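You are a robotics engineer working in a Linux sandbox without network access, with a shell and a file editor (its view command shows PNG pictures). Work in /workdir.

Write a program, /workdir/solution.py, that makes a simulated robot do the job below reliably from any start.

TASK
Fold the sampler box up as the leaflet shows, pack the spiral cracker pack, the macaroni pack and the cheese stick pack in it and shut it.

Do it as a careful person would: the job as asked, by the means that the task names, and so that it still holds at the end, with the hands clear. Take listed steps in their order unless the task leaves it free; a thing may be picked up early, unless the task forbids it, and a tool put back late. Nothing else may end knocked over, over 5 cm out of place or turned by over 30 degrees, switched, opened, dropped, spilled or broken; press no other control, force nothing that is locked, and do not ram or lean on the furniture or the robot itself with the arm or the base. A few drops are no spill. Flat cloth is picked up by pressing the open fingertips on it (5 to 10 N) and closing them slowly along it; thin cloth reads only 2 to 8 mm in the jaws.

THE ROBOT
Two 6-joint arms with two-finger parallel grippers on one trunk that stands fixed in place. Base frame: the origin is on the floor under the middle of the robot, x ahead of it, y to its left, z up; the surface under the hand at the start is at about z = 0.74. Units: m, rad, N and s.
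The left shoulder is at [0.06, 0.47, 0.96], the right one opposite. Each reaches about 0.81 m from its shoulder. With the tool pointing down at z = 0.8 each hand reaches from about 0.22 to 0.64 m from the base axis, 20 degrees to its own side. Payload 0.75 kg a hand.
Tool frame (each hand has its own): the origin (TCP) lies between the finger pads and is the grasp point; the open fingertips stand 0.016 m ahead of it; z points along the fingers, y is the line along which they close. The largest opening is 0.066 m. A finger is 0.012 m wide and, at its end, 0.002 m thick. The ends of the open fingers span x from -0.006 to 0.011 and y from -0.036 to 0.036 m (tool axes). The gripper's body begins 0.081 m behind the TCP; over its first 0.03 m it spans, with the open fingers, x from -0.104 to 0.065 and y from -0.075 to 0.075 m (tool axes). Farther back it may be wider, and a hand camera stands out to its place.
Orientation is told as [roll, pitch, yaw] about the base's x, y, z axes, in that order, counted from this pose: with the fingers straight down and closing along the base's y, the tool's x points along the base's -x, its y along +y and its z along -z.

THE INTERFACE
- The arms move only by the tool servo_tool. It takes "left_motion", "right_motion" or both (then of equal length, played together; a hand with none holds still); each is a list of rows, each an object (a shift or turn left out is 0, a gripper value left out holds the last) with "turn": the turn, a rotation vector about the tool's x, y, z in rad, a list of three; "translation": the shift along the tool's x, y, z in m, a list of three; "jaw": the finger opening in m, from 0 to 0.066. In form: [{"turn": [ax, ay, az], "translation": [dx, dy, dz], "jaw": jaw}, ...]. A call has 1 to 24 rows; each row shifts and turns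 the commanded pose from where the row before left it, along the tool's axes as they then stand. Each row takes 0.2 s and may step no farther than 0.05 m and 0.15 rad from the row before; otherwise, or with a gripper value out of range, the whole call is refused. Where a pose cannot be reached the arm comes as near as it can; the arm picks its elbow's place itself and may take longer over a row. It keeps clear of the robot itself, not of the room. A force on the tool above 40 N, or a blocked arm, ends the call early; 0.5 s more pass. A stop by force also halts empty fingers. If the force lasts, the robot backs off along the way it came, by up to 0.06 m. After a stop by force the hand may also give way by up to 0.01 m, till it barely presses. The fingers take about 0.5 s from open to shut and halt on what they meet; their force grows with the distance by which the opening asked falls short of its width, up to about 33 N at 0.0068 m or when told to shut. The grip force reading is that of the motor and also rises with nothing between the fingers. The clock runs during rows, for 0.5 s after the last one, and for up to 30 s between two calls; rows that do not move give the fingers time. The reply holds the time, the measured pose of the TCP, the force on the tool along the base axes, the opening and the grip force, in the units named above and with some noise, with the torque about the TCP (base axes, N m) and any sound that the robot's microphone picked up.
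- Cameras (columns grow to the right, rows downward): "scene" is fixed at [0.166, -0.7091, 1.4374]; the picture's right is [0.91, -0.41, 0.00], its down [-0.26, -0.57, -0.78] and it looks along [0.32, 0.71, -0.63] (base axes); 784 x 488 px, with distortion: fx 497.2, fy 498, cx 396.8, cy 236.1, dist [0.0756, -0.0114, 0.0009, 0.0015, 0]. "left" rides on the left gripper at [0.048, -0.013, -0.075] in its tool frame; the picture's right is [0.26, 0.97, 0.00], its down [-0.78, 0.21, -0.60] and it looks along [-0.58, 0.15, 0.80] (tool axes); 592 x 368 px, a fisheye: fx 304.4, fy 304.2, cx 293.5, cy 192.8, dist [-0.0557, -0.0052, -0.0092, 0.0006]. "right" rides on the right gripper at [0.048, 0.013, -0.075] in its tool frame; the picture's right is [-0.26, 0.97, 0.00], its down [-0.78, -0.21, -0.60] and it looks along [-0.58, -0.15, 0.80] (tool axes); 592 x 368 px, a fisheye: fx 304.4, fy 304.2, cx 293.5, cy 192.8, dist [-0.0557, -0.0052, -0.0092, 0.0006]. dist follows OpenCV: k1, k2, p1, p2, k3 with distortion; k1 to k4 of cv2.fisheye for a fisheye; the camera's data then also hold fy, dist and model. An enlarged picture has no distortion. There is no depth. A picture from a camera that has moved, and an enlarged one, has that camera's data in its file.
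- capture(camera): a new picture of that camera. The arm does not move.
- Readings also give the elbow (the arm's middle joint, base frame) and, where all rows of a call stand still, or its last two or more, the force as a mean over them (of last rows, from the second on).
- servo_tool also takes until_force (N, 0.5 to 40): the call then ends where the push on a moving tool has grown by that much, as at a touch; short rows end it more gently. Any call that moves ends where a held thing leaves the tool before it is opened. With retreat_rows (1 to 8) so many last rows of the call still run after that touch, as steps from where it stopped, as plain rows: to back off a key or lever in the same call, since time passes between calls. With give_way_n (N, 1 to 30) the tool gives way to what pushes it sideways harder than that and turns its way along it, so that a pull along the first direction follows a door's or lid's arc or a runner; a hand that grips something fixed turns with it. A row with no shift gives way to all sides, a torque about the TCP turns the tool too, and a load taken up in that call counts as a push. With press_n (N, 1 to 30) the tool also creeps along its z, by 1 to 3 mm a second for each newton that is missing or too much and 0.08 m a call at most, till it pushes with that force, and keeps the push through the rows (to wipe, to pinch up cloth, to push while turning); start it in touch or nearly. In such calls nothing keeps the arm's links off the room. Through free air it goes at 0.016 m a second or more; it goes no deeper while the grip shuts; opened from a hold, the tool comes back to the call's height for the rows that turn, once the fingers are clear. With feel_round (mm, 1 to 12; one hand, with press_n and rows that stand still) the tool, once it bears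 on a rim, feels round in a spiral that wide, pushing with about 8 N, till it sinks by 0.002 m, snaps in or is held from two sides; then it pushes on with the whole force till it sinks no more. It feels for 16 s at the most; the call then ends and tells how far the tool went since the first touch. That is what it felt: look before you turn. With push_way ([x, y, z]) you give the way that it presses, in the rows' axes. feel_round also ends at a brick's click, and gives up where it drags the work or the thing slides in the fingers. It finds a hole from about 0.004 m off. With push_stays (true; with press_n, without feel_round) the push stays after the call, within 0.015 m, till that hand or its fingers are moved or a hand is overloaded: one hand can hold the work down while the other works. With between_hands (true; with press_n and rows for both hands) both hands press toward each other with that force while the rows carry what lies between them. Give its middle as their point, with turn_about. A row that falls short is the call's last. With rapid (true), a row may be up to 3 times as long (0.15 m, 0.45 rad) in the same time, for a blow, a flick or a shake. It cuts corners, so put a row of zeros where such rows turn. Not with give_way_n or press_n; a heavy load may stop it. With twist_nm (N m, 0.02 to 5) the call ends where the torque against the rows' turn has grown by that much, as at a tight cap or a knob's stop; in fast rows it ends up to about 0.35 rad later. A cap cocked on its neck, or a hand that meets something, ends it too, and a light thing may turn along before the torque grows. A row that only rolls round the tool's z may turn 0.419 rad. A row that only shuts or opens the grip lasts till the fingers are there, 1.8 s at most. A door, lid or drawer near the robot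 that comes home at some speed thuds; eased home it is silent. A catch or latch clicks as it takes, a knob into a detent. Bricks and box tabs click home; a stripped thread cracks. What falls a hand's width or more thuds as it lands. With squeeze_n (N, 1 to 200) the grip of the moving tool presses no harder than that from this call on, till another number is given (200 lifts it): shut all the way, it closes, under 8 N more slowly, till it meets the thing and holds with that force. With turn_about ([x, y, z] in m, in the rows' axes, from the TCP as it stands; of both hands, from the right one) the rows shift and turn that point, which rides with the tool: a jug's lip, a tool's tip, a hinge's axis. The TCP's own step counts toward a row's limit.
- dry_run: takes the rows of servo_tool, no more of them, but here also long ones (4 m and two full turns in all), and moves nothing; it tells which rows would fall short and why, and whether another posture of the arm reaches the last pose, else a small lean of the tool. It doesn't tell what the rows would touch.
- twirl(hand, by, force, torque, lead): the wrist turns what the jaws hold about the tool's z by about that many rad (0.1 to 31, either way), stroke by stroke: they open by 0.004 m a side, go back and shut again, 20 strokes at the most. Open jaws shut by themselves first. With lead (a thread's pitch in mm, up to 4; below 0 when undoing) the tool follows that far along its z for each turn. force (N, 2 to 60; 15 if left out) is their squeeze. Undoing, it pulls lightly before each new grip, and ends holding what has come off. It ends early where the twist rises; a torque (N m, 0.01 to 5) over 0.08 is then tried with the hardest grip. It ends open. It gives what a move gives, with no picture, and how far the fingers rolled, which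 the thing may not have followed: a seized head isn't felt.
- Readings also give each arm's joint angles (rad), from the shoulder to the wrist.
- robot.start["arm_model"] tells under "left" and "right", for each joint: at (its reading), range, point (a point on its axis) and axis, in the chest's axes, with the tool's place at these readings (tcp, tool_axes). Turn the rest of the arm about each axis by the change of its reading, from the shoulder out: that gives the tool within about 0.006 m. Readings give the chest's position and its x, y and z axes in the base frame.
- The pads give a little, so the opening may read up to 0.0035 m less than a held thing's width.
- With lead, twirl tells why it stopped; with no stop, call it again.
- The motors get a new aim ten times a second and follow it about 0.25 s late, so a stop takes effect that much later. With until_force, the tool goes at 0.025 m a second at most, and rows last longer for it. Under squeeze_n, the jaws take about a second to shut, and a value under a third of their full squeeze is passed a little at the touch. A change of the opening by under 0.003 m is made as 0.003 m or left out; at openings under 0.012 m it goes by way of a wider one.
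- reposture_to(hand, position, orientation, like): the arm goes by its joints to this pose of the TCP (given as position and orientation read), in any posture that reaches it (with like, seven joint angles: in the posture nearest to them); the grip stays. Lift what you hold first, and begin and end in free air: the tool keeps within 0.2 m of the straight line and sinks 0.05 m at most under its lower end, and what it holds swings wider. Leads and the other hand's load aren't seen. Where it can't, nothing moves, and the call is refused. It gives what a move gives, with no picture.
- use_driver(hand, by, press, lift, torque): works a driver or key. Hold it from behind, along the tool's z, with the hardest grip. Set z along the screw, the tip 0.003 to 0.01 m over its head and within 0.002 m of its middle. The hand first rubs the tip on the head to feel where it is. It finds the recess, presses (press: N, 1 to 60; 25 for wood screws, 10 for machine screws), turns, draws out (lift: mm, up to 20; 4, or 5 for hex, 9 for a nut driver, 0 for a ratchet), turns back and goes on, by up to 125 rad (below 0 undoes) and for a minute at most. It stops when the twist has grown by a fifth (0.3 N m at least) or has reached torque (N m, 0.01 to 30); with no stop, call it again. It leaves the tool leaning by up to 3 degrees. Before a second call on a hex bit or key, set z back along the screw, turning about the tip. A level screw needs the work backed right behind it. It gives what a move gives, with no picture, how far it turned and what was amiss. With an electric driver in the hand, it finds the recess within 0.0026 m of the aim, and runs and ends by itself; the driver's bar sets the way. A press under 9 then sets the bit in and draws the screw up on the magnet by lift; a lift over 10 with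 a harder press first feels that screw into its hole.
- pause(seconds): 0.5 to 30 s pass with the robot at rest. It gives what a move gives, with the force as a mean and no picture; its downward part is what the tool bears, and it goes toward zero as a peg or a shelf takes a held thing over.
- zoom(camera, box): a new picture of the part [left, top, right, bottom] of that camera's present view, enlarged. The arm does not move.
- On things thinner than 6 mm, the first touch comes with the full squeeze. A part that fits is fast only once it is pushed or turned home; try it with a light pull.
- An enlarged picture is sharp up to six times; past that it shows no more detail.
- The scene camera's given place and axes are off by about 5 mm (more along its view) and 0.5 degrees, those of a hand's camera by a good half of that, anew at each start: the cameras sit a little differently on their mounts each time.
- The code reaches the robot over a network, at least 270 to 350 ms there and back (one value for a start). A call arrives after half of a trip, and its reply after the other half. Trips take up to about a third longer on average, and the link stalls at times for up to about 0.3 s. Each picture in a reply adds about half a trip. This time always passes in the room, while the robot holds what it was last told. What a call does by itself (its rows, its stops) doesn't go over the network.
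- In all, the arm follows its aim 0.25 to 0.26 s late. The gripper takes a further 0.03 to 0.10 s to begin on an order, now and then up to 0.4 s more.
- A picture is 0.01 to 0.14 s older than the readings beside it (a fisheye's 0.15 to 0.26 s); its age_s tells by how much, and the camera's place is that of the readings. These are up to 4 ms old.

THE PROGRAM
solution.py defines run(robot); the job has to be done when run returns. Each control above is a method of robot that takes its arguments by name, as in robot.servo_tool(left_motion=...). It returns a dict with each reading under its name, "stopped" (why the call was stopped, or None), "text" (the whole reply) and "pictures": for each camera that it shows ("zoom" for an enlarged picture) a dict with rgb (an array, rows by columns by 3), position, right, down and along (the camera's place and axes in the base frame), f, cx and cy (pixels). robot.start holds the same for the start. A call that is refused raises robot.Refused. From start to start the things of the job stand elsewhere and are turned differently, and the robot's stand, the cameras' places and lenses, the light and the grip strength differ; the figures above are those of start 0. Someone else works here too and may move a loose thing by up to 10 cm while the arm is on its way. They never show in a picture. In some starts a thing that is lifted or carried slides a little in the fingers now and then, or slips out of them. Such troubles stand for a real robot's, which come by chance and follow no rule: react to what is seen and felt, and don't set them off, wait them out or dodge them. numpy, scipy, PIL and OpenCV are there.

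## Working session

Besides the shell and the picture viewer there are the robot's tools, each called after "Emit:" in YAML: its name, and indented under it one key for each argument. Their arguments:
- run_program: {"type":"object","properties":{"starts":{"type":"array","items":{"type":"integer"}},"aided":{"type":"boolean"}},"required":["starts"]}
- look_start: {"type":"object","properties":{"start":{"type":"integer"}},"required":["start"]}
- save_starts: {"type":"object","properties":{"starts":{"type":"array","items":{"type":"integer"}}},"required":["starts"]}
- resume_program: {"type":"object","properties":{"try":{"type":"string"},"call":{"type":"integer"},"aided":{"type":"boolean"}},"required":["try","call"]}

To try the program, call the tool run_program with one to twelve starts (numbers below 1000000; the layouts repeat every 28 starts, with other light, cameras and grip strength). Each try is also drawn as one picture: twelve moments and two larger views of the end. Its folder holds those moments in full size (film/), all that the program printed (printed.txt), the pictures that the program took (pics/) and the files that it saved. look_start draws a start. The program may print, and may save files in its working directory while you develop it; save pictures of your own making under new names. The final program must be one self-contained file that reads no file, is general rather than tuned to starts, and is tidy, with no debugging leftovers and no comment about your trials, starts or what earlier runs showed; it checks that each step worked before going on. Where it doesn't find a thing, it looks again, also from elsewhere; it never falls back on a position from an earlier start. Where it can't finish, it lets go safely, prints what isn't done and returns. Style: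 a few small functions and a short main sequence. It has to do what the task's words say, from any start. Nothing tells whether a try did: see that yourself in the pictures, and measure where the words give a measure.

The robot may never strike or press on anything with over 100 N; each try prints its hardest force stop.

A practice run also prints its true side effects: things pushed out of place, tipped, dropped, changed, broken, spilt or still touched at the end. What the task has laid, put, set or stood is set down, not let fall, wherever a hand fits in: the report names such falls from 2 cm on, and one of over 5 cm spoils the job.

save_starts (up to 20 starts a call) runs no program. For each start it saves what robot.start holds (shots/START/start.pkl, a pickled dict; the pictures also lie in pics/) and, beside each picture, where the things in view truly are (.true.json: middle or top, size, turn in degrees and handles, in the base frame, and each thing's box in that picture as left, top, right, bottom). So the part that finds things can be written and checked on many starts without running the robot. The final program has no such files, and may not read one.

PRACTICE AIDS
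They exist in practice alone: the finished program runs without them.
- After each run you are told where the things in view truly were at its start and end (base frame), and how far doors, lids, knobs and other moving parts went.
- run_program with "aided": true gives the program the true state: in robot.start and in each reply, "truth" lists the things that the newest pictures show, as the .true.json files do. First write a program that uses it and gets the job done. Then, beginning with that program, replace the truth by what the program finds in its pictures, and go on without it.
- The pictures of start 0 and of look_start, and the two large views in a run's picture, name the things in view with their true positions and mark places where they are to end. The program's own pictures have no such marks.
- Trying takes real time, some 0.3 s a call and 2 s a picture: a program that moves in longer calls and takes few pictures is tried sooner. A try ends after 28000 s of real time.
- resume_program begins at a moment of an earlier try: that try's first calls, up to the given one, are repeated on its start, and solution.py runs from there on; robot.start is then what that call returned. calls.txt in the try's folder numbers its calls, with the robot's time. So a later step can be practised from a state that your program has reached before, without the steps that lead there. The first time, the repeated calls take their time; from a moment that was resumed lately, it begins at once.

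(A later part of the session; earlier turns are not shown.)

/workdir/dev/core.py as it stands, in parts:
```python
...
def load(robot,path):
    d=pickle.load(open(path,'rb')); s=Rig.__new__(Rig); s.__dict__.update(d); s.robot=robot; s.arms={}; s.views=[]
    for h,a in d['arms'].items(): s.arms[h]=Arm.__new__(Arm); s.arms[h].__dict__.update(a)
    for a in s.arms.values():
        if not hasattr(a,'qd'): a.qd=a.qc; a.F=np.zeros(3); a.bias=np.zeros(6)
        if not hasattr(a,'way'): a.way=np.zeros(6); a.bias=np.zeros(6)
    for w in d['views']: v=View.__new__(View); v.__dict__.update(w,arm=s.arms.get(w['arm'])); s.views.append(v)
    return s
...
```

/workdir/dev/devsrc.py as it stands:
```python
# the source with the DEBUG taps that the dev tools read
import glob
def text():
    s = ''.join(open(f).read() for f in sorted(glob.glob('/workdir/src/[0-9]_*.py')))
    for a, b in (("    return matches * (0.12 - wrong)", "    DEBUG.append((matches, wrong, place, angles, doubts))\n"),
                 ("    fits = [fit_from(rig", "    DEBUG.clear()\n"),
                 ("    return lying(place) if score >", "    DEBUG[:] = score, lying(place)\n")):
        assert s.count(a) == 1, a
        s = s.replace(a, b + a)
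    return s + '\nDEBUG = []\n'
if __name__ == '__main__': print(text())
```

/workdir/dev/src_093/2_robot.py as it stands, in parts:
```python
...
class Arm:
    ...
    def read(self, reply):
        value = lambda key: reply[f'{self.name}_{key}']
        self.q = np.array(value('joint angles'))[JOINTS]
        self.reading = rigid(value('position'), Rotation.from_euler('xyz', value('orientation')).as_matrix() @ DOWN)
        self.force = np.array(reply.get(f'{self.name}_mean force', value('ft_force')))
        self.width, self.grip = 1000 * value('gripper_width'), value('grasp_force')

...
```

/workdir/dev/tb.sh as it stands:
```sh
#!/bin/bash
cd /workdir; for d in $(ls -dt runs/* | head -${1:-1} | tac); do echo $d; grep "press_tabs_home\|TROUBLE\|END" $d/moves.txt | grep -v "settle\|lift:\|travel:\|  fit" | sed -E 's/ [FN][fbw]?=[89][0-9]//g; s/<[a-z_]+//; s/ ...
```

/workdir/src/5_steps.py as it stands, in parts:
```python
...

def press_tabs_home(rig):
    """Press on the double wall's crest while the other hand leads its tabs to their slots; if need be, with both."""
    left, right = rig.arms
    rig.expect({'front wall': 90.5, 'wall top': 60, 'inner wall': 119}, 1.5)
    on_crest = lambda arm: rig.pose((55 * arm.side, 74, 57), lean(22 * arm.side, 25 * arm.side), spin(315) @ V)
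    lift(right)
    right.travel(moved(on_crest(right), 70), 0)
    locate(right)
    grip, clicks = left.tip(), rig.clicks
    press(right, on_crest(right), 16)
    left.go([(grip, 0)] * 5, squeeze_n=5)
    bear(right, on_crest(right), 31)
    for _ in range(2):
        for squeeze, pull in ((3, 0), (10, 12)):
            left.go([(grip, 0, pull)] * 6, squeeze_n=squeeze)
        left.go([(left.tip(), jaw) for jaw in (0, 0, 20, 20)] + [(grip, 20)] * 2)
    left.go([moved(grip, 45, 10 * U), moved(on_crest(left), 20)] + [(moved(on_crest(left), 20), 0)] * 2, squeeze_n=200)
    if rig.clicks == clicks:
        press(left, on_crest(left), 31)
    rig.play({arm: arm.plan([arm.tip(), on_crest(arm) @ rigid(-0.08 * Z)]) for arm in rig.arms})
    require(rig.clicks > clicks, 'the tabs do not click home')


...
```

```bash
cd /workdir; for d in runs/102_start*; do echo $d; grep "press_tabs_home\|bear:1026\|TROUBLE" $d/moves.txt | awk '/press_tabs_home/' | grep -v "settle\|lift:\|travel:\|  fit\|:1501\|:1498" | sed -E 's/ [FN][fbw]?=[89][0-9]//g; s/<[a-z_]+//; s/press_tabs_home/pth/; s/ back=-?[0-9]//' | awk '{print} /click/ {exit}' | cut -c1-110 | head -12; done
```

```text
runs/102_start256
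288 press:1037 r[-54 72 60] e[1 -2 -4] F[-1 -2 2] w0.0 g16 | front=91 top=57 inner=122 (389,35,1.1) 
294 pth:1492 l[52 75 31] e[1 -0 -0] F[1 -1 -3] w8.0 g25 | front=90 top=59 inner=120 (388,35,0.3) 
295 bear:1026 r[-56 73 56] e[-1 -1 -1] F[-0 -2 31] w0.0 g16 | front=90 top=59 inner=120 (389,35,0.6) 
296 pth:1496 l[53 76 31] e[2 1 0] F[1 -0 -5] w9.2 g4 | front=90 top=68 inner=112 (389,36,0.7) 
297 pth:1496 l[50 77 20] e[-1 2 -11] F[2 -3 12] w9.0 g8 | front=90 top=71 inner=109 (390,37,1.3) 
298 pth:1497 l[51 79 26] e[0 3 -5] F[2 -1 -3] w19.8 g0 | front=90 top=72 inner=107 (390,37,1.3) 
299 pth:1496 l[51 78 27] e[0 2 -4] F[2 -2 -1] w8.7 g15 | front=90 top=77 inner=103 (390,37,1.3) 
300 pth:1496 l[51 78 26] e[0 2 -5] F[2 -2 18] w8.8 g15 | front=90 top=95 inner=86 (390,37,1.3) : click, click
runs/102_start257
316 press:1037 r[-58 73 61] e[-3 -1 -3] F[1 1 2] w0.0 g20 | front=91 top=58 inner=121 (390,33,-0.1) 
320 pth:1492 l[50 76 28] e[0 0 -1] F[-1 1 -2] w8.7 g7 | front=90 top=60 inner=120 (390,33,-0.6) 
321 bear:1026 r[-53 72 56] e[2 -2 -1] F[0 -1 36] w0.0 g20 | front=90 top=70 inner=110 (390,33,-0.9) 
322 pth:1496 l[51 76 28] e[1 1 -1] F[-1 1 -3] w9.3 g4 | front=90 top=72 inner=108 (390,33,-0.9) 
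323 pth:1496 l[50 77 22] e[-0 1 -6] F[4 -5 15] w9.0 g11 | front=90 top=95 inner=86 (390,34,-0.7) : click, clic
runs/102_start258
338 press:1037 r[-55 72 60] e[0 -2 -4] F[0 1 2] w0.0 g18 | front=91 top=58 inner=121 (390,34,0.4) 
341 pth:1492 l[50 79 28] e[0 0 -1] F[6 -6 1] w8.9 g6 | front=90 top=59 inner=120 (390,34,0.4) 
342 bear:1026 r[-53 74 55] e[2 -0 -2] F[-2 -3 33] w0.0 g19 | front=90 top=68 inner=112 (390,34,0.0) 
343 pth:1496 l[50 79 29] e[1 0 0] F[2 -2 -3] w9.2 g4 | front=90 top=70 inner=110 (390,34,0.2) 
344 pth:1496 l[49 80 20] e[-1 1 -8] F[3 -5 13] w8.9 g9 | front=90 top=71 inner=109 (391,35,1.0) 
345 pth:1497 l[49 80 25] e[-0 1 -3] F[1 -1 -3] w20.0 g0 | front=90 top=72 inner=107 (391,35,1.0) 
346 pth:1496 l[51 81 27] e[2 2 -1] F[-1 2 -1] w8.9 g12 | front=90 top=80 inner=100 (391,35,0.7) : click, click
runs/102_start259
321 press:1037 r[-56 75 64] e[-1 1 -0] F[0 2 2] w0.0 g25 | front=91 top=58 inner=121 (391,34,-0.1) 
323 pth:1492 l[49 76 26] e[1 -0 0] F[-4 4 3] w8.7 g7 | front=90 top=60 inner=120 (391,33,-0.1) 
324 bear:1026 r[-56 75 56] e[-1 1 -1] F[-1 -2 33] w0.0 g25 | front=90 top=70 inner=110 (391,33,-0.3) 
325 pth:1496 l[49 75 26] e[1 -1 0] F[-3 3 3] w9.2 g4 | front=90 top=72 inner=108 (391,33,-0.3) 
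326 pth:1496 l[47 77 14] e[-2 1 -11] F[2 -4 12] w9.2 g8 | front=90 top=94 inner=87 (392,34,0.4) : click, click
runs/102_start260
279 press:1037 r[-56 72 62] e[-1 -2 -2] F[-0 1 2] w0.0 g25 | front=91 top=58 inner=122 (389,34,-0.4) 
284 pth:1492 l[50 76 27] e[0 -0 -1] F[-1 1 -4] w8.9 g7 | front=90 top=59 inner=120 (389,34,-0.5) 
285 bear:1026 r[-56 76 58] e[-1 2 1] F[1 -4 33] w0.0 g25 | front=90 top=68 inner=112 (389,35,-0.8) 
286 pth:1496 l[51 77 28] e[1 1 -0] F[-1 1 -6] w9.2 g4 | front=90 top=70 inner=110 (389,35,-0.8) 
287 pth:1496 l[50 78 20] e[-0 2 -8] F[1 -3 15] w8.9 g8 | front=90 top=71 inner=109 (390,35,-0.4) 
288 pth:1497 l[48 78 23] e[-1 2 -5] F[4 -4 -2] w19.8 g0 | front=90 top=72 inner=107 (390,36,-0.4) 
289 pth:1496 l[48 79 23] e[-2 3 -4] F[4 -3 -1] w8.9 g15 | front=90 top=79 inner=101 (390,36,-0.0) 
290 pth:1496 l[48 79 22] e[-2 3 -6] F[1 -1 18] w8.9 g15 | front=90 top=94 inner=86 (390,36,-0.2) : click, clic
runs/102_start261
273 press:1037 r[-54 72 59] e[1 -2 -5] F[-1 1 2] w0.0 g18 | front=91 top=57 inner=122 (390,36,0.5) 
278 pth:1492 l[49 77 27] e[-0 1 -0] F[5 -4 0] w8.6 g6 | front=90 top=60 inner=119 (389,36,0.5) 
279 bear:1026 r[-53 73 56] e[2 -1 -1] F[-1 -4 31] w0.0 g18 | front=90 top=68 inner=112 (390,36,0.6) 
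280 pth:1496 l[49 78 26] e[-0 1 -1] F[1 -2 -2] w9.4 g3 | front=90 top=70 inner=110 (390,36,0.9) 
281 pth:1496 l[47 78 18] e[-2 2 -9] F[1 -3 15] w8.8 g10 | front=90 top=71 inner=109 (390,37,1.2) 
282 pth:1497 l[48 78 25] e[-1 2 -3] F[1 -0 -3] w19.8 g0 | front=90 top=70 inner=108 (390,37,1.2) 
283 pth:1496 l[48 79 25] e[-1 2 -2] F[0 0 -1] w9.4 g10 | front=90 top=70 inner=109 (390,38,1.4) 
284 pth:1496 l[48 79 23] e[-1 2 -4] F[5 -4 17] w9.4 g11 | front=90 top=70 inner=109 (390,38,1.4) 
285 pth:1497 l[50 76 29] e[1 -0 2] F[2 -3 -1] w20.3 g0 | front=90 top=70 inner=109 (390,38,1.4) 
287 press:1037 l[54 74 60] e[-1 -0 -4] F[1 -0 1] w0.0 g16 | front=90 top=70 inner=108 (390,38,1.1) 
  TROUBLE 291 the tabs do not click home pth:1502:1536<lock_front:1550 | front=52 top=40 inner=76
runs/102_start262
303 press:1037 r[-52 72 61] e[3 -2 -3] F[1 1 2] w0.0 g26 | front=91 top=58 inner=122 (387,35,1.3) 
309 pth:1492 l[48 77 29] e[1 1 0] F[-0 -0 -5] w8.7 g7 | front=90 top=60 inner=120 (387,35,1.2) 
310 bear:1026 r[-54 73 56] e[1 -1 -1] F[-3 -9 33] w0.0 g26 | front=90 top=68 inner=112 (388,36,1.6) 
311 pth:1496 l[48 76 30] e[1 0 0] F[1 -1 -5] w9.3 g5 | front=90 top=70 inner=110 (387,36,1.2) 
312 pth:1496 l[46 77 22] e[-1 1 -7] F[1 -3 13] w9.0 g9 | front=90 top=71 inner=109 (388,36,1.6) 
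313 pth:1497 l[45 78 23] e[-3 2 -6] F[6 -5 -2] w19.8 g0 | front=90 top=70 inner=108 (388,36,1.6) 
314 pth:1496 l[44 78 23] e[-3 2 -6] F[7 -6 -1] w9.9 g4 | front=90 top=70 inner=109 (388,37,2.1) 
315 pth:1496 l[44 78 20] e[-3 2 -9] F[1 -2 14] w9.6 g9 | front=90 top=70 inner=109 (388,37,2.1) 
316 pth:1497 l[47 77 26] e[-0 1 -3] F[2 -2 -3] w19.5 g0 | front=90 top=70 inner=109 (388,37,2.1) 
318 press:1037 l[54 74 62] e[-1 0 -2] F[1 -1 2] w0.0 g22 | front=90 top=70 inner=108 (388,37,2.1) 
  TROUBLE 321 the tabs do not click home pth:1502:1536<lock_front:1550 | front=52 top=39 inner=74
runs/102_start263
327 press:1037 r[-53 72 63] e[2 -2 -1] F[2 2 1] w0.0 g0 | front=91 top=57 inner=122 (388,31,0.1) 
330 pth:1492 l[51 77 30] e[1 -0 -1] F[1 -1 -3] w9.0 g7 | front=90 top=58 inner=120 (388,31,-0.1) 
331 bear:1026 r[-53 73 56] e[2 -1 -1] F[-0 -0 32] w0.0 g0 | front=90 top=68 inner=112 (388,31,-0.8) 
332 pth:1496 l[51 77 30] e[1 -0 -1] F[-1 0 -5] w9.2 g4 | front=90 top=70 inner=110 (388,31,-0.8) 
333 pth:1496 l[50 78 21] e[-1 0 -9] F[5 -5 13] w9.0 g8 | front=90 top=71 inner=109 (388,32,-0.3) 
334 pth:1497 l[50 77 28] e[-0 0 -3] F[3 -2 -3] w19.8 g0 | front=90 top=70 inner=108 (388,32,-0.3) 
335 pth:1496 l[51 78 29] e[0 0 -2] F[1 -1 -1] w9.2 g17 | front=90 top=70 inner=109 (388,32,-0.3) 
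336 pth:1496 l[51 78 28] e[0 1 -3] F[4 -4 20] w9.2 g16 | front=90 top=70 inner=109 (388,32,-0.3) 
337 pth:1497 l[50 78 29] e[-1 1 -2] F[-2 0 -3] w20.0 g0 | front=90 top=70 inner=109 (388,32,-0.3) 
339 press:1037 l[54 74 63] e[-1 -0 -1] F[1 0 3] w0.0 g25 | front=90 top=70 inner=108 (389,32,-0.1) 
  TROUBLE 342 the tabs do not click home pth:1502:1536<lock_front:1550 | front=52 top=40 inner=74
runs/102_start264
320 press:1037 r[-55 74 62] e[0 -0 -2] F[0 1 2] w0.0 g26 | front=91 top=58 inner=122 (390,34,-0.5) 
322 pth:1492 l[50 76 29] e[-0 -1 -0] F[1 -1 -4] w8.8 g8 | front=90 top=59 inner=120 (391,34,-0.3) 
323 bear:1026 r[-54 76 56] e[1 2 -1] F[-1 -2 34] w0.0 g26 | front=90 top=68 inner=112 (391,34,-0.3) 
324 pth:1496 l[51 77 29] e[1 1 -0] F[-3 3 -6] w9.1 g4 | front=90 top=70 inner=110 (391,35,-0.1) 
325 pth:1496 l[50 78 21] e[-0 1 -8] F[5 -5 15] w9.0 g10 | front=90 top=71 inner=109 (392,36,0.3) 
326 pth:1497 l[52 78 26] e[2 1 -3] F[4 -3 -3] w19.8 g0 | front=90 top=72 inner=107 (392,36,0.3) 
327 pth:1496 l[52 78 26] e[2 1 -3] F[5 -4 -1] w8.7 g15 | front=90 top=80 inner=101 (391,36,-0.4) 
328 pth:1496 l[52 78 25] e[2 1 -4] F[4 -2 17] w8.7 g16 | front=90 top=95 inner=86 (391,36,-0.1) : click, click
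runs/102_start265
275 press:1037 r[-54 72 63] e[1 -2 -1] F[0 -0 2] w0.0 g0 | front=90 top=58 inner=121 (390,34,-0.0) 
279 pth:1492 l[48 76 27] e[0 1 0] F[-7 6 3] w8.6 g6 | front=90 top=60 inner=119 (390,34,-0.0) 
280 bear:1026 r[-54 74 57] e[1 0 -0] F[-2 -3 33] w0.0 g0 | front=90 top=68 inner=112 (390,34,-0.0) 
281 pth:1496 l[49 76 26] e[1 0 -1] F[0 0 4] w9.3 g4 | front=90 top=72 inner=108 (390,34,-0.0) 
282 pth:1496 l[47 76 18] e[-1 1 -8] F[5 -5 13] w9.0 g10 | front=90 top=94 inner=87 (390,34,-0.2) : click, clic
runs/102_start266
309 press:1037 r[-54 72 62] e[1 -2 -2] F[1 1 2] w0.0 g22 | front=91 top=58 inner=122 (391,34,0.5) 
314 pth:1492 l[49 75 31] e[0 -0 -0] F[-5 3 -5] w8.1 g22 | front=90 top=59 inner=120 (391,35,0.3) 
315 bear:1026 r[-54 75 57] e[1 1 0] F[-3 -5 34] w0.0 g22 | front=90 top=60 inner=120 (392,35,0.5) 
316 pth:1496 l[50 75 31] e[1 0 0] F[-3 3 -6] w8.1 g22 | front=90 top=61 inner=119 (392,35,0.5) 
317 pth:1496 l[50 76 23] e[1 1 -8] F[5 -4 15] w9.2 g10 | front=90 top=95 inner=86 (392,36,0.4) : click, click
runs/102_start267
339 press:1037 r[-56 72 62] e[-1 -2 -2] F[1 2 2] w0.0 g20 | front=90 top=58 inner=121 (390,35,0.0) 
342 pth:1492 l[50 76 25] e[-0 -1 -0] F[-8 6 3] w8.8 g7 | front=90 top=60 inner=120 (390,35,-0.4) 
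343 bear:1026 r[-55 74 55] e[0 -0 -2] F[-4 -9 34] w0.0 g21 | front=90 top=68 inner=112 (390,35,-0.4) 
344 pth:1496 l[51 76 24] e[0 -0 -1] F[-4 3 2] w9.2 g3 | front=90 top=70 inner=110 (390,35,-0.4) 
345 pth:1496 l[49 77 13] e[-2 0 -12] F[5 -6 11] w8.8 g9 | front=90 top=71 inner=109 (391,36,0.0) 
346 pth:1497 l[48 75 20] e[-2 -1 -5] F[7 -7 -3] w19.7 g0 | front=90 top=70 inner=108 (391,36,0.3) 
347 pth:1496 l[48 76 20] e[-3 -1 -5] F[6 -5 -1] w10.5 g2 | front=90 top=70 inner=109 (391,36,0.0) 
348 pth:1496 l[46 77 14] e[-4 0 -11] F[4 -6 12] w9.9 g10 | front=90 top=70 inner=109 (391,36,0.5) 
349 pth:1497 l[48 76 20] e[-2 -0 -5] F[0 -1 -3] w20.1 g0 | front=90 top=70 inner=109 (391,36,0.5) 
351 press:1037 l[54 73 62] e[-1 -1 -2] F[1 -1 2] w0.0 g20 | front=90 top=70 inner=108 (391,36,0.2) 
  TROUBLE 357 the tabs do not click home pth:1502:1536<lock_front:1550 | front=52 top=40 inner=74
```

```bash
cd /workdir; cat > dev/tabseq.py <<'EOF'
import sys, glob, re
for r in sys.argv[1:]:
    for d in sorted(glob.glob(f'runs/{r}_*')):
        try: L = open(d+'/moves.txt').read().splitlines()
        except OSError: continue
        seq, out = [], []
        on = False
        for l in L:
            if 'press_tabs_home' in l and 'TROUBLE' not in l and not any(k in l for k in ('settle','lift:','travel:','  fit','STOP')):
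                m = re.search(r'top=(\d+) inner=(\d+)', l); w = re.search(r' l\[[^w]*w([\d.]+) g(\d+)', l)
                if not m: continue
                s = f"{m[1]}" + (f"+{int(m[1])+int(m[2])-180}".replace('+-','-') if int(m[1])+int(m[2])!=180 else '') + (f"(g{w[2]})" if w else 'R')
                if on != 'done': seq.append(s)
                if 'click' in l and on != 'done':
                    seq.append('CLICK'); on = 'done'
            elif 'TROUBLE' in l and ('press_tabs' in l or 'roll_inner' in l):
                seq.append('FAIL:' + l.split(None,2)[2][:30]); out.append(seq); seq = []; on = False
        out.append(seq)
        for s in out: print(d[5:].replace('_start',' '), ' '.join(s))
EOF
python3 dev/tabseq.py 075 076 078 081 084 093 | cut -c1-330
```

```text
075 13 57-1R 59-1(g7) 68R 70(g4) 71(g8) 71(g33) 72-1(g0) 84(g4) CLICK
075 14 58R 59-1(g7) 70R 71(g4) 93(g9) CLICK
075 15 57-1R 58-2(g7) 68R 70(g4) 71(g9) 71(g33) 72-1(g0) 72-1(g3) 95+1(g16) CLICK
075 16 58R 60(g6) 68R 70(g4) 71(g8) 71(g30) 72-1(g0) 86(g3) CLICK
075 17 58R 59-1(g7) 67R 69-1(g5) 71(g9) 71(g33) 70-2(g0) 70(g24) 70(g24) 71(g24) 72-1(g0) 80(g11) CLICK
075 18 58R 60(g8) 69R 71(g4) 95+1(g9) CLICK
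075 19 58R 60-1(g8) 66-1R 69(g4) 71(g9) 71(g33) 72-1(g0) 72-1(g5) 90(g17) CLICK
075 21 
075 22 40-10R 58-2(g6) 68R 70(g3) 71(g9) 71(g26) 72-1(g0) 80(g12) CLICK
075 23 33-15R 44-10(g5) 44-10R 52-9(g3) 70-2(g10) 70-1(g23) 70-2(g0) 70-1(g9) 70-1(g10) 70-1(g23) 70-1(g1) 70-1(g4) 70-1(g9) 70(g23) 70-2(g0) 70-1(g5) 70-1(g9) 70-1(g23) 70-1(g1) 70-1(g4) 70-1(g9) 70(g23) 70-1(g0) 70-1(g8) 70-1(g9) 70(g23) 70-2(g1) 61-13R FAIL:the tabs do not click home pre
075 23 60-1R 68(g6) 69R 70-1(g4) 71(g9) 71(g23) 63-8(g0) FAIL:stopped in row 2 (right hand):
075 23 60R 68(g6) 69R 70(g3) 71(g9) 71(g23) 72-1(g1) 72-1(g3) 94(g11) CLICK
075 26 FAIL:the fingers do not hold the do
075 26 59R 67(g6) 82R CLICK
075 37 58-1R 59-1(g6) 68R 70(g5) 71(g8) 71(g29) 70-2(g0) 70-2(g4) 70-2(g9) 70(g29) 72-1(g0) 80(g13) CLICK
076 100 
076 101 
076 102 
076 103 
076 104 
076 105 
076 106 
076 107 
076 108 
076 109 
076 110 
076 111 
078 208 
078 209 58R 60-1(g6) 69R 70(g4) 71(g10) 71(g20) 72-1(g0) 89(g3) CLICK
078 210 58R 59-1(g6) 70R 72(g4) 94(g9) CLICK
078 211 58-1R 60(g7) 68R 71(g4) 94(g10) CLICK
078 212 58-1R 60(g7) 68R 70(g4) 71(g9) 71(g33) 72-1(g0) 88+1(g4) CLICK
078 213 58-1R 60(g7) 70R 71(g4) 94(g9) CLICK
078 214 57-1R 59-1(g7) 68R 71-1(g5) 95+1(g9) CLICK
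078 215 56-1R 59-1(g5) 68R 70(g4) 71(g9) 71(g26) 72-1(g1) 72-1(g5) 94(g14) CLICK
078 216 
078 217 55-2R 59-1(g20) 60R 61(g20) 70(g10) 70(g26) 71-2(g1) 80(g13) CLICK
078 218 57-1R 58-2(g6) 68R 70-1(g5) 71(g8) 71(g32) 72-1(g0) 72-1(g2) 92(g15) CLICK
078 219 58-1R 60(g7) 81R CLICK
081 220 58R 60-1(g7) 69R 71(g4) 95+1(g9) CLICK
081 221 58-1R 61(g6) 82+1R CLICK
081 222 42-10R 57-2(g5) 66R 68(g5) 70(g10) 71+1(g25) 70-1(g0) 70-1(g12) 70-1(g12) 70(g24) 70-2(g1) 70-1(g4) 70-1(g13) 70(g24) 70-2(g1) 70-1(g4) 70-1(g9) 70(g25) 70-1(g0) 70-1(g2) 70-1(g9) 70(g25) 70-1(g0) 69-2(g3) 70-1(g9) 71+1(g25) 71-2(g1) 59-11R FAIL:the tabs do not click home pre
081 222 60-1R 68(g7) 68R 70(g3) 71(g9) 71(g25) 72-1(g0) 72-1(g3) 94(g12) CLICK
081 223 58-1R 60-1(g6) 69R 70(g4) 71(g8) 71(g30) 70-1(g0) 70-1(g4) 70-1(g9) 70(g30) 72-1(g0) 84+1(g5) CLICK
081 224 58-1R 60(g7) 68R 70(g4) 71(g9) 71(g29) 72-1(g0) 73(g21) 92(g9) CLICK
081 225 58-1R 60-1(g7) 68R 70(g3) 71(g10) 71(g26) 70-2(g0) 70-1(g3) 70-1(g9) 71(g26) 72-1(g0) 86(g4) CLICK
081 226 58R 60(g7) 69R 70(g4) 71(g9) 71(g34) 70-2(g0) 70-1(g3) 70-1(g17) 70(g32) 64-7(g1) FAIL:stopped in row 2 (right hand):
081 226 60-1R 61(g23) 61R 61-1(g24) 67(g24) 70(g24) 71-1(g0) 80+1(g13) CLICK
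081 227 58-1R 60(g7) 69R 71(g5) 71(g8) 71(g33) 70-1(g0) 71-1(g4) 71(g8) 71(g33) 70-2(g0) 70-1(g4) 70-1(g9) 70(g33) 70-1(g0) 70-1(g3) 71(g8) 71(g33) 72-1(g0) 72-1(g3) 92+1(g16) CLICK
081 228 57-1R 59-1(g6) 68R 70(g4) 71(g10) 71(g33) 72-1(g1) 72-1(g2) 95+1(g15) CLICK
081 229 58R 59-1(g8) 68R 71(g4) 94+1(g9) CLICK
081 230 57-1R 60(g7) 69R 70(g4) 71(g9) 71(g33) 71-1(g0) 72-1(g4) 88+1(g17) CLICK
081 231 58-1R 60-1(g6) 68R 70-1(g5) 71(g10) 71(g28) 72-1(g0) 72-1(g2) 94(g12) CLICK FAIL:stopped in row 2 (left hand): 
081 231 
084 232 58R 60(g6) 68R 71(g4) 95+1(g10) CLICK
084 233 58-1R 61-1(g5) 66R 69(g3) 70(g10) 71(g21) 72-1(g0) 72-1(g2) 94(g10) CLICK
084 234 59R 60(g7) 70R 72(g4) 93(g8) CLICK
084 235 58-1R 60-1(g7) 69R 71(g4) 95+1(g9) CLICK
084 236 58-1R 60-1(g7) 67R 69(g4) 71+1(g10) 71(g33) 70-2(g0) 70-1(g4) 70-1(g9) 70(g33) 70-2(g0) 70-1(g4) 70-1(g10) 70(g33) 70-2(g0) 70-1(g11) 70-1(g11) 70(g31) 70-1(g0) 70-1(g4) 70-1(g10) 70(g33) 72-1(g0) 72-1(g4) 90(g17) CLICK
084 237 57-1R 58-2(g7) 68R 70(g4) 71(g9) 71(g33) 70-2(g0) 70-1(g4) 70-1(g10) 70(g33) 72-1(g0) 76(g20) 89(g20) CLICK
084 238 58R 60(g7) 68R 70(g4) 71(g8) 71(g33) 70-2(g0) 70-1(g4) 70-1(g17) 70(g32) 72-1(g0) 84+1(g5) CLICK
084 239 58R 60-1(g7) 69R 70-1(g5) 71(g8) 71(g33) 71(g33) FAIL:stopped in row 3 (right hand):
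084 239 60-1R 61-1(g21) 62-1R 65(g21) 94(g9) CLICK
084 240 58-1R 59-1(g7) 69R 71-1(g3) 95+1(g8) CLICK
084 241 58R 60-1(g7) 70R 71(g5) 94+1(g9) CLICK
084 242 58R 59-1(g7) 68R 70-1(g4) 71(g8) 71(g29) 70-2(g0) 70-1(g4) 70-1(g9) 71+1(g29) 72-1(g0) 72-1(g3) 95+1(g15) CLICK
084 243 FAIL:the fingers do not hold the do
084 243 59R 61(g6) 67R 71(g4) 91(g10) CLICK
093 244 58R 60(g8) 68R 70(g4) 71(g9) 71(g33) 70-2(g0) 70-1(g4) 70-1(g10) 70(g32) 72-1(g0) 84+1(g5) CLICK
093 245 58R 59-1(g8) 69R 70-1(g4) 71(g9) 71(g33) 72-1(g0) 91(g3) CLICK
093 246 58R 59-1(g7) 69R 70-1(g5) 71(g8) 71(g33) 72-1(g0) 89(g5) CLICK
093 247 58R 59-1(g6) 69R 70-1(g4) 71(g8) 71(g31) 70-2(g0) 70-1(g4) 70-1(g9) 70(g31) 70-2(g0) 70-1(g6) 70-1(g10) 70(g31) 70-2(g0) 70-1(g4) 70-1(g10) 70-1(g31) 72-1(g0) 87(g4) CLICK
093 248 57-1R 58-2(g7) 60-1R 70(g4) 71(g9) 71(g33) 72-1(g0) 85(g4) CLICK
093 249 58-1R 60(g6) 68R 70(g4) 71(g8) 71(g31) 70-2(g0) 70-2(g4) 70-1(g16) 71(g30) 70-2(g0) 70-1(g4) 70-1(g9) 70(g31) 70-2(g0) 70-1(g3) 70-1(g9) 70(g32) 70-2(g0) 70-1(g4) 70-1(g9) 70(g31) 70-2(g0) 70-1(g5) 70-1(g17) 71(g30) 70-1(g0) 61-10R FAIL:the tabs do not click home pre
093 249 60-1R 62(g23) 62R 62-1(g23) 69(g23) 71(g23) 70-2(g0) 70-1(g3) 70-1(g10) 70(g31) 70-2(g0) 71-1(g4) 71(g9) 71(g31) 72-1(g0) 72-1(g4) 93(g16) CLICK
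093 250 58-1R 60-1(g6) 68R 70(g3) 71(g10) 71(g28) 70-2(g0) 70-1(g2) 70-1(g15) 70(g27) 70-2(g0) 70-1(g4) 70-1(g10) 70(g28) 70-1(g0) 70-1(g3) 70-1(g15) 70(g28) 70-1(g0) 70-1(g3) 70-1(g11) 70(g28) 70-2(g0) 70-1(g3) 70-1(g11) 70(g28) 71-2(g0) 60-9R FAIL:the tabs do not click home pre
093 250 60-1R 63(g17) 64R 66(g17) 66(g17) 66(g28) 58-5(g0) 60(g5) 61(g11) 61(g28) 57-8(g1) 57-6(g2) 60-1(g14) 61-1(g15) 58-8(g2) 59-2(g3) 60-1(g14) 61-1(g14) 58-8(g2) 58-5(g3) 60-1(g13) 61(g28) 57-6(g2) 57-6(g2) 60-1(g12) 61(g28) 58-5(g2) 57-7R FAIL:the tabs do not click home pre
093 250 60-1R 62(g20) 62-1R 64(g20) 90(g9) CLICK
093 251 58-1R 60-1(g7) 67R 70(g4) 71(g10) 71(g33) 71(g33) FAIL:stopped in row 3 (right hand):
093 251 60-1R 61-1(g24) 61-1R 62(g24) 68(g24) 71+1(g25) 72-1(g0) 89+1(g4) CLICK
093 252 58-1R 59-1(g6) 68R 70-1(g4) 71(g9) 71(g27) 70-2(g0) 70-1(g4) 70-1(g11) 70(g27) 72-1(g0) 88(g4) CLICK
093 253 58-1R 60-1(g7) 87R CLICK
093 254 58-1R 60-1(g6) 69R 71(g4) 93+1(g9) CLICK
093 255 58-1R 60-1(g6) 84R CLICK
```

```bash
cd /workdir; cat dev/hooks.py; cat dev/mk.sh
```

```text
# ================================================================ DEV HOOKS (not part of the final program)
import sys as _sys, pickle as _pickle, time as _time, os as _os
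np.set_printoptions(precision=3, suppress=True, linewidth=200)
D = dict(n=0, truth={}, seen={}, gauge=None, time=0, views=[], t0=_time.time(), step='')
def log(*a, f='log.txt'):
    with open(f, 'a') as o: print(*a, file=o)
    if f == 'log.txt': log(*a, f='moves.txt')
def _name(n):
    return n.replace('sampler box ', '').replace('left ', 'far ').replace('right ', 'near ').replace('lid wing', 'wing').replace('lid flap', 'flap')
SHORT = {'far side':'F','near side':'N','far front ear':'Ff','near front ear':'Nf','far back ear':'Fb','near back ear':'Nb','front wall':'front','wall top':'top','inner wall':'inner','back wall':'back','lid':'lid','far wing':'Fw','near wing':'Nw','flap':'flap'}
class Proxy:
    def __init__(s, robot): s.robot, s.start, s.Refused = robot, robot.start, robot.Refused; s.note(robot.start)
    def note(s, r):
        D['time'] = r.get('time_s', D['time']); D['now'] = set(); D['text'] = r.get('text', '')
        for t in r.get('truth') or []:
            n = _name(t['name']); o = D['truth'].get(n)
            if o and 'centre' in o and 'centre' in t and n not in SHORT and norm(vec(*o['centre']) - t['centre']) > 0.015 and not any(k in caller(4) for k in ('carry', 'drag', 'push_outward')): log('  MOVED', D['n'], n, caller(3), np.round(o['centre'], 3), np.round(t['centre'], 3), round(t['yaw'] - o['yaw']), 'seen at', D['seen'][n])
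        for t in r.get('truth') or []: n = _name(t['name']); D['truth'][n] = t; D['seen'][n] = D['n']; D['now'].add(n)
    def __getattr__(s, k):
        def call(**kw):
            r = getattr(s.robot, k)(**kw); D['n'] += 1; s.note(r)
            if r.get('stopped') or 'short' in r.get('text', ''):
                log('  STOP', D['n'], caller(2), (r['stopped'] or r['text'][max(0, r['text'].find('out of reach')):])[:150], f='moves.txt'); log(D['n'], r['text'], kw, f='stops.txt')
            return r
        return call
def t_angles(): return {n: D['truth'][n]['now'] for n in SHORT if n in D['now']}
def t_place(raw=False):
    t = {n: D['truth'][n] for n in D['now']}
    if 'sampler box' not in t: return None
    b = t['sampler box']; c = vec(*b['centre'][:2]); y = radians((b['yaw'] + 360) % 360 - 180); ys = []
    for k in ('lid', 'front wall', 'inner wall', 'back wall', 'flap', 'wall top'):
        if k in t: d = vec(*t[k]['centre'][:2]) - c; d *= np.sign(d @ vec(-np.sin(y), np.cos(y))); ys.append((np.arctan2(-d[0], d[1]), d @ d))
    ys.append((y, 0.06 ** 2)); y = np.average([a for a, _ in ys], weights=[w for _, w in ys])
    if raw or D['gauge'] is None: return vec(*c, y)
    T = D['gauge'] @ lying((*c, y)); return vec(*T[:2, 3], np.arctan2(T[1, 0], T[0, 0]))
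def t_pack(name):
    if name not in D['now']: return None
    t = D['truth'][name]; return D['gauge'] @ lying((*t['centre'][:2], radians(t['yaw'] - 90 * (45 < t.get('tilt', 0) < 135))), t['foot_top_z'][0] - TABLE)
def s_angles(a): return ' '.join(f'{SHORT[n]}={a[n]:.0f}' for n in SHORT if n in a and abs(a[n]) >= 1)
def s_place(p): return '-' if p is None else f'({p[0]*1000:.0f},{p[1]*1000:.0f},{np.degrees(p[2]):.1f})'
def caller(n=2, skip=('note', 'call', 'go', 'play', 'persist', 'run', '_play', '_play2', '_fit_box', '_fit_pack', '_init', '__init__', '<dictcomp>', '<listcomp>', 'require', 'plan')):
    f = _sys._getframe(1); names = []
    while f and len(names) < n:
        if f.f_code.co_name not in skip: names.append(f.f_code.co_name + (':%d' % f.f_lineno if not names else ''))
        f = f.f_back
    return '<'.join(names)
def s_arm(arm):
    if arm.rig.place is None: return ''
    B = inv(arm.rig.box); p = (B @ arm.tip())[:3, 3] * 1000; e = p - (B @ arm.tip(arm.aim))[:3, 3] * 1000
    return f"{arm.name[0]}[{p[0]:.0f} {p[1]:.0f} {p[2]:.0f}] e[{e[0]:.0f} {e[1]:.0f} {e[2]:.0f}] F[{' '.join('%.0f' % f for f in B[:3, :3] @ arm.force)}] w{arm.width:.1f} g{arm.grip:.0f}"
play_, fit_box_, fit_pack_, init_, pause_ = Rig.play, fit_box, fit_pack, View.__init__, Rig.pause
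def _play(rig, plans, **kw):
    try: play_(rig, plans, **kw)
    finally:
        heard = D['text'].split('heard')[1][:30].replace('\n', ' ') if 'heard' in D['text'] else ''
        log(D['n'], caller(), *map(s_arm, plans), '|', s_angles(t_angles()), s_place(t_place()), heard, f='moves.txt')
        if 'left the tool' in D['text'] or 'thud' in heard: log('  !', D['n'], caller(), D['text'][:120].replace('\n', ' '), heard)
def _init(view, rig, arm=None):
    init_(view, rig, arm); view.n = D['n']
    D['views'].append(dict(n=D['n'], step=D['step'], who=caller(3), arm=arm and arm.name, lens={k: v for k, v in view.lens.items() if k != 'rgb'}, q=arm and view.q, mount=arm and view.mount, pose=view.pose, colour=view.colour,
        place=rig.place, angles=dict(rig.angles), doubts=dict(rig.doubts), packs=dict(rig.packs), truth={n: D['truth'][n] for n in D['now']}, t_place=t_place(), gauge=D['gauge'],
        qs=[a.q for a in rig.arms], widths=[a.width for a in rig.arms], room=(rig.edge, rig.ends, rig.leaflet)))
def _fit_box(rig, views, guesses, spread):
    before, loose = rig.place, [n for n in CREASES if rig.doubts[n] > 4]; expected = dict(rig.angles); doubt = fit_box_(rig, views, guesses, spread); tp, ta = t_place(), t_angles(); ok = doubt is not None
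    v = views[-1]; f = v.pose[:3, 3] + v.pose[:3, 2] * (v.pose[2, 3] - TABLE) / max(0.5, -v.pose[2, 2])
    err = None if tp is None else np.r_[(apply(rig.box @ inv(lying(tp)), f) - f)[:2] * 1000, np.degrees(rig.place[2] - tp[2])]
    off = [n for n in ta if abs(rig.angles[n] - ta[n]) > 8 and rig.doubts[n] <= 4]
    text = ' '.join(f"{SHORT[n]}={rig.angles[n]:.0f}{'?' if rig.doubts[n] > 4 else ''}/{'%.0f' % ta[n] if n in ta else '-'}" for n in SHORT if n in loose or n in off)
    big = err is not None and np.abs(err * (1, 1, 2)).max() > 3.5
    log('  fit', D['n'], caller(2), f'{doubt * 1000:.1f}' if ok else 'FAIL', ' '.join(f'm{d[0]} w{d[1]:.2f}' for d in DEBUG), 'err', None if err is None else np.round(err, 1), text, f='log.txt' if not ok or big or off and spread > 0.005 else 'moves.txt')
    if CONF.get('aid_box'):
        if tp is not None and (not ok or big): rig.place = tp
        for n in ta:
            if n in off or not ok and n in loose: rig.angles[n] = ta[n]
        return doubt if ok else 0.001
    return doubt
def _fit_pack(rig, view, name):
    got, true = fit_pack_(rig, view, name), t_pack(name)
    if true is not None and got is not None:
        e = gap(got, true); log('  pack', D['n'], name[:6], caller(1), 'err', np.round(e[:3] * 1000, 1), round((np.degrees(e[5]) + 90) % 180 - 90, 1), f'{DEBUG[0]:.2f}', f='log.txt' if norm(e[:2]) > 0.008 else 'moves.txt')
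    if true is not None and rig.place is not None and norm(true[:2, 3] - rig.place[:2]) < 0.12:
        T = inv(rig.box) @ true; log('  in box', name[:6], np.round(T[:3, 3] * 1000), round(np.degrees(np.arctan2(T[1, 0], T[0, 0]))), 'tilt', D['truth'][name].get('tilt'), 'seen' if got is not None else 'UNSEEN', f='moves.txt')
    return true if CONF.get('aid_pack') else got
Rig.play, fit_box, fit_pack, View.__init__ = _play, _fit_box, _fit_pack, _init
def _save(rig, number):
    state = dict(rig={k: v for k, v in rig.__dict__.items() if k not in ('robot', 'left', 'right', 'arms')}, arms=[{k: v for k, v in a.__dict__.items() if k != 'rig'} for a in rig.arms],
                 D={k: D[k] for k in ('n', 'gauge')}, number=number)
    _pickle.dump(state, open(f'step{number:02d}.pkl', 'wb')); _pickle.dump(D['views'], open('views.pkl', 'wb'))
def _load(robot, path):
    qs = np.array([np.array(robot.start[f'{n}_joint angles'])[JOINTS] for n in ('left', 'right')])
    state = min((_pickle.load(open(p, 'rb')) for p in path.split(':')), key=lambda s: norm(qs - [a['q'] for a in s['arms']])); rig = Rig.__new__(Rig); rig.__dict__.update(state['rig']); rig.robot = robot; rig.arms = []
    for d in state['arms']: a = Arm.__new__(Arm); a.__dict__.update(d); a.rig = rig; rig.arms.append(a)
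    rig.__dict__.setdefault('clicks', 0); rig.__dict__.setdefault('packed', set()); rig.__dict__.setdefault('dropped', set())
    if not hasattr(rig, 'doubts'): rig.angles.pop('base'); rig.doubts = {n: 1.5 * (abs(rig.angles[n]) > 0.5) for n in CREASES}
    for a in rig.arms:
        if a.limits.shape != (2, 6): a.limits = (a.limits + (0.05, -0.05)).T; a.limits[0, 2] = 0.3
    rig.left, rig.right = rig.arms; D.update(state['D']); return rig, state['number']
def _traced(step):
    def traced(rig, *a):
        try: return step(rig, *a)
        except Trouble as e:
            import traceback; tb = traceback.extract_tb(_sys.exc_info()[2])
            log('  TROUBLE', D['n'], e, '<'.join(f'{f.name}:{f.lineno}' for f in tb[::-1] if f.name not in ('require', 'play', '_play', 'go', 'traced'))[:90], '|', s_angles(t_angles()))
            if CONF.get('stop'): raise SystemError
            raise
        finally:
            if step.__name__ == 'survey' and t_place(True) is not None and rig.place is not None:
                D['gauge'] = None; tp = t_place(True); D['gauge'] = rig.box @ inv(lying(tp))
                log('  gauge', np.round((rig.place - tp) * (1000, 1000, 57.3), 1), 'edge', np.round(rig.edge, 3), np.round(rig.ends, 2), np.round(rig.leaflet, 3))
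    return traced
for _k, (_what, _step, *_a) in enumerate(STEPS):
    STEPS[_k] = (_what, _traced(_step), *_a)
survey = STEPS[0][1]
def run(robot):
    robot = Proxy(robot); first = 0
    if CONF.get('resume'): rig, first = _load(robot, CONF['resume'])
    else: rig = Rig(robot)
    try:
        for number, (what, step, *arguments) in list(enumerate(STEPS))[first:CONF.get('until')]:
            _save(rig, number); D['step'] = what
            log(f"{number} {what} @{D['n']} t={D['time']:.0f} real={_time.time() - D['t0']:.0f}", s_angles(t_angles()), s_place(t_place()))
            persist(rig, step, *arguments)
        _save(rig, number + 1)
        if not CONF.get('until'): withdraw(rig); print('done')
        log(f"END @{D['n']} t={D['time']:.0f} real={_time.time() - D['t0']:.0f}", s_angles(t_angles()), s_place(t_place()))
    except (Trouble, robot.Refused, SystemError) as e:
        log('STOPPED', D['n'], e); print('stopped', e)
    finally: _pickle.dump(D['views'], open('views.pkl', 'wb'))
#!/bin/bash
# dev/mk.sh 'aid_box=1,aid_pack=1' [run-prefix step]...  -> solution.py with hooks
cd /workdir; r=""; conf=$1; shift; ps=""
while [ -n "$1" ]; do p=$(ls -d /workdir/runs/$1* | head -1)/step$(printf %02d $2).pkl; ps="$ps${ps:+:}$p"; python3 -c "import pickle;print('$p','call',pickle.load(open('$p','rb'))['D']['n'])"; shift 2; done
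[ -n "$ps" ] && r=",resume='$ps'"
{ python3 dev/devsrc.py; echo; echo "CONF = dict($conf$r)"; cat dev/hooks.py; cat dev/extra.py 2>/dev/null; } > solution.py; python3 -c "import ast;ast.parse(open('/workdir/solution.py').read())"
```

```bash
cd /workdir; sed -n 1,135p src/4_moves.py
```

```text
# ---------------------------------------------------------------------------------------------- looking

def viewpoint(arm, eye, target, roll):
    """The hand pose that has its camera at eye, with target in sight just beyond the fingertips."""
    gaze = axes(unit(vec(-0.44, 0.11 * arm.side, 0.9)), vec(0.26 * arm.side, 0.97, 0))
    R = axes(unit(target - eye), spin(roll) @ V) @ gaze.T
    return rigid(eye + R @ vec(-0.048, 0.013 * arm.side, 0.075 + TIP), R)


def look(arm, eye, target):
    """A view of target from eye or, where the arm does not get there, from nearer its own side."""
    lift(arm)
    things = arm.rig.things()
    for share in (0, 0.15, 0.3, 0.5):
        spot = eye + share * (vec(0.33, 0.4 * arm.side, 1.05) - eye)
        poses = [viewpoint(arm, spot, target, roll) for roll in range(-180, 180, 30)]
        postures = [(arm.at_ease(T, 0.025, things=things), T) for T in poses]
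        options = [(np.abs(q - arm.aim).max(), T) for q, T in postures if q is not None]
        if options:
            arm.travel(min(options, key=lambda option: option[0])[1], 66 if arm.load is None else None)
            break
    return View(arm.rig, arm)


def inspect(arm, eye=(0, 0, 250), target=(0, -30, 0)):
    """Look at the box, also from elsewhere, till its place is known."""
    rig, views, guess = arm.rig, [], arm.rig.place
    for aside in ((0, 0, 0), (-90, 40 * arm.side, 20), (60, 90 * arm.side, 0), (-40, -60 * arm.side, 60)):
        view = look(arm, *apply(lying(guess), np.array([vec(*eye) + aside, target]) / 1000))
        guess = rough_place([view], rig.place, rig.angles, 0.13, np.arange(-30, 31, 5))
        guess = rough_place([view], guess, rig.angles, 0.04, np.arange(-6, 7, 2))
        doubt = fit_box(rig, views + [view], (rig.place, guess), 0.01)
        if doubt is None:
            views = []
        elif doubt < 0.0016:
            return
        else:
            views, guess = views + [view], rig.place
    rig.expect({name: rig.angles[name] for name in CREASES if rig.doubts[name] and name != 'wall top'})
    raise Trouble('the box cannot be made out')


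def locate(arm):
    """Follow the box's small shifts from where the hand is, or else from above."""
    rig, believed, here = arm.rig, arm.rig.place, arm.tip(arm.aim)
    jaw = np.clip(arm.width, 0, 66) if arm.load is None else None
    if fit_box(rig, [View(rig, arm)], [rig.place], 0.0025) is None:
        inspect(arm)
        arm.travel(moved(here, max(0, 70 - 1000 * (here[2, 3] - TABLE))), jaw)
    require(np.abs((rig.place - believed) * (1, 1, 0.2)).max() < 0.012, 'the box has moved')


def check(arm, name, rest, eye, target, slack=22):
    """See that a crease has come to rest at about that angle."""
    inspect(arm, eye, target)
    require(abs(arm.rig.angles[name] - rest) < slack, f'the {name} stands at {arm.rig.angles[name]:.0f} degrees')
    arm.rig.expect({name: rest}, 1)


def calibration_poses(arm):
    """Eight views of the blank from postures that differ as much as they can."""
    rig, random, found = arm.rig, np.random.default_rng(0), []
    for _ in range(1500):
        target = apply(rig.box, random.uniform((-0.03, -0.05, 0), (0.03, 0.08, 0)) - 0.12 * V * (arm.side < 0))
        eye = target + random.uniform((-0.2, -0.05, 0.17), (0.08, 0.25, 0.27)) * (1, arm.side, 1)
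        T = viewpoint(arm, eye, target, random.uniform(-100, 100))
        q = arm.at_ease(T, 0.035) if T[2, 2] < -0.45 and T[2, 3] > TABLE + 0.075 else None
        if q is not None and abs(q[3]) < 1.3 and len(found) < 100:
            found.append((q * (2, 2, 1.5, 1.5, 1.5, 0.6), T))
        if len(found) == 100:
            break
    require(len(found) >= 8, 'the blank lies out of reach')
    chosen = [max(found, key=lambda option: option[1][2, 3])]
    while len(chosen) < 8:
        chosen.append(max(found, key=lambda option: min(norm(option[0] - q) for q, _ in chosen)))
    return [T for _, T in chosen]


def survey(rig):
    """Find the blank and the table, and calibrate both arms and their cameras on the blank's outline."""
    rig.colours, (rig.left.errors, rig.right.errors) = {}, np.zeros((2, 18))
    views = [View(rig), View(rig, rig.left), View(rig, rig.right)]
    rig.play({arm: arm.plan([parked(arm)]) for arm in rig.arms})
    views.append(View(rig))
    rig.place = rough_place(views, vec(0.42, 0.05, 0), rig.angles, 0.32, np.arange(-60, 61, 3))
    measure_table(rig, views)
    rig.leaflet = rig.edge + 0.335, -1, 1
    fits = {}

    def add(view, *reaches):
        fit = fit_camera(rig, view, reaches)
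        if fit:
            fits[view] = fit
            adjust(rig, fits)

    for view in views[::3]:
        add(view, 10, 6, 4, 3)
    for arm in rig.arms:
        for T in calibration_poses(arm):
            with suppress(Trouble):  # a view from as near as the arm gets serves as well
                arm.travel(T, 66)
            add(View(rig, arm), 40, 25, 15, 8, 4, 3)
        park(arm)
    views = [view for view in fits if view.arm] + [View(rig, arm) for arm in rig.arms]
    for view in views[-2:]:
        rig.colours[view.arm.name] = np.median([other.colour for other in views if other.arm is view.arm], 0)
        view.paint(rig.colours[view.arm.name])
    measure_table(rig, views)
    for view in fits:
        view.blank_out(rig)
        view.paint(view.colour)
    fits = {view: fit for view in fits for fit in [fit_camera(rig, view, (4, 3, 2), (0.003, 0.015))] if fit}
    agreeing = [view.arm for view, misfit in adjust(rig, fits).items() if misfit < 40]
    require(min(map(agreeing.count, rig.arms)) >= 5, 'the views of the blank do not agree')


def find_pack(rig, name):
    """Look where a pack was last seen, then all over the table."""
    spots = [vec(rig.edge + x, y * side, TABLE)
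             for y in (0.35, 0.12, 0.55) for x in (0.24, 0.1, 0.33) for side in (1, -1)]
    if name in rig.packs:
        last = rig.packs[name][:3, 3]
        spots = [last] + sorted(spots, key=lambda spot: norm(spot - last))
    for spot in spots:
        arm = rig.left if spot[1] > 0 else rig.right
        park(arm.other)
        view = look(arm, spot + vec(-0.05, 0, 0.28), spot)
        found = {pack: fit_pack(rig, view, pack) for pack in LABELS}
        for pack, T in found.items():
            if T is not None and (pack == name or norm(gap(T, rig.packs.get(pack, T))[:3]) < 0.13):
                rig.packs[pack] = T
        if found[name] is not None:
            return
    raise Trouble(f'the {name} cannot be found')
```

```bash
cd /workdir; python3 - <<'EOF'
import pickle
v = pickle.load(open('runs/102_start263/views.pkl','rb'))
for x in v[::25]:
    t = x['truth'].get('wall top')
    if t: print(x['n'], t)
EOF
grep -n "^def bear" -B1 -A32 src/4_moves.py; grep -h "^9 \|^10 " runs/102_start26[1237]/log.txt | cut -c1-60; sed -n 325,345p runs/102_start263/calls.txt | cut -c1-200
```

```text
59 {'name': 'sampler box wall top', 'centre': [0.366, 0.27, 0.741], 'moves': 'turns', 'axis': [0.97, -0.25, 0.0], 'pivot': [0.365, 0.266, 0.741], 'now': -0.0, 'shut_open': [90.0, 0.0]}
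177 {'name': 'sampler box wall top', 'centre': [0.411, 0.168, 0.742], 'moves': 'turns', 'axis': [1.0, 0.0, 0.0], 'pivot': [0.411, 0.165, 0.742], 'now': -0.2, 'shut_open': [90.0, 0.0]}
539 {'name': 'sampler box wall top', 'centre': [0.37, 0.108, 0.794], 'moves': 'turns', 'axis': [1.0, -0.04, 0.0], 'pivot': [0.37, 0.111, 0.794], 'now': 93.0, 'shut_open': [90.0, 0.0]}
667 {'name': 'sampler box wall top', 'centre': [0.418, 0.118, 0.792], 'moves': 'turns', 'axis': [1.0, -0.03, 0.0], 'pivot': [0.418, 0.122, 0.792], 'now': 92.7, 'shut_open': [90.0, 0.0]}
155-
156:def bear(arm, T, force):
157-    """Press down at T with about that force; return the push that it takes."""
158-    push = force - 9
159-    arm.go([T, (T, None, push)])
160-    for _ in range(3):
161-        require(gap(T, arm.tip())[2] < 0.011, 'the fingers find nothing to press on')
162-        if force - arm.force[2] < 2.5:
163-            break
164-        push += min(force - arm.force[2], 8)
165-        arm.go([(T, None, push)])
166-    return push
167-
168-
169-def press(arm, T, force):
170-    arm.go([moved(T, 7)])
171-    arm.settle(2)
172-    bear(arm, T, force)
173-
174-
175-def hold(arm, v, slant, jaw=44, z=3.5, force=24):
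176-    """Pin the box to the table with the open fingertips, at v on its centre line."""
177-    if arm.holds != v:
178-        spot = lambda: arm.rig.pose((0, v, z), lean(0, slant * arm.side), -U * arm.side)
179-        lift(arm)
180-        park(arm.other)
181-        arm.travel(moved(spot(), 70), jaw)
182-        locate(arm)
183-        press(arm, spot(), force)
184-        arm.holds = v
185-
186-
187-def close_on(arm, way, squeeze, name, widths=(1, 5)):
188-    """Shut the jaws along a way, wait till they have stopped, and see that they hold something that wide."""
9 roll the inner wall over @260 t=610 real=592 F=92 N=92 Nf=
10 fold the back wall and the flap @329 t=769 real=721 F=92 
9 roll the inner wall over @292 t=658 real=656 F=92 N=92 Nf=
10 fold the back wall and the flap @404 t=910 real=866 F=92 
9 roll the inner wall over @318 t=753 real=681 F=92 N=92 Nf=
10 fold the back wall and the flap @461 t=1084 real=972 F=92
9 roll the inner wall over @329 t=770 real=701 F=92 N=92 Nf=
10 fold the back wall and the flap @394 t=920 real=832 F=92 
325 774.8 s servo_tool
326 775.1 s capture
327 776.8 s servo_tool
328 777.8 s servo_tool
329 779.0 s servo_tool
330 780.8 s servo_tool
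331 782.5 s servo_tool
332 784.5 s servo_tool
333 786.7 s servo_tool
334 789.2 s servo_tool
335 792.0 s servo_tool
336 794.2 s servo_tool
337 796.7 s servo_tool
338 800.7 s servo_tool
339 801.7 s servo_tool
340 803.4 s servo_tool
341 805.4 s servo_tool
342 808.4 s servo_tool
343 810.3 s servo_tool
344 811.5 s servo_tool
345 817.2 s servo_tool
```

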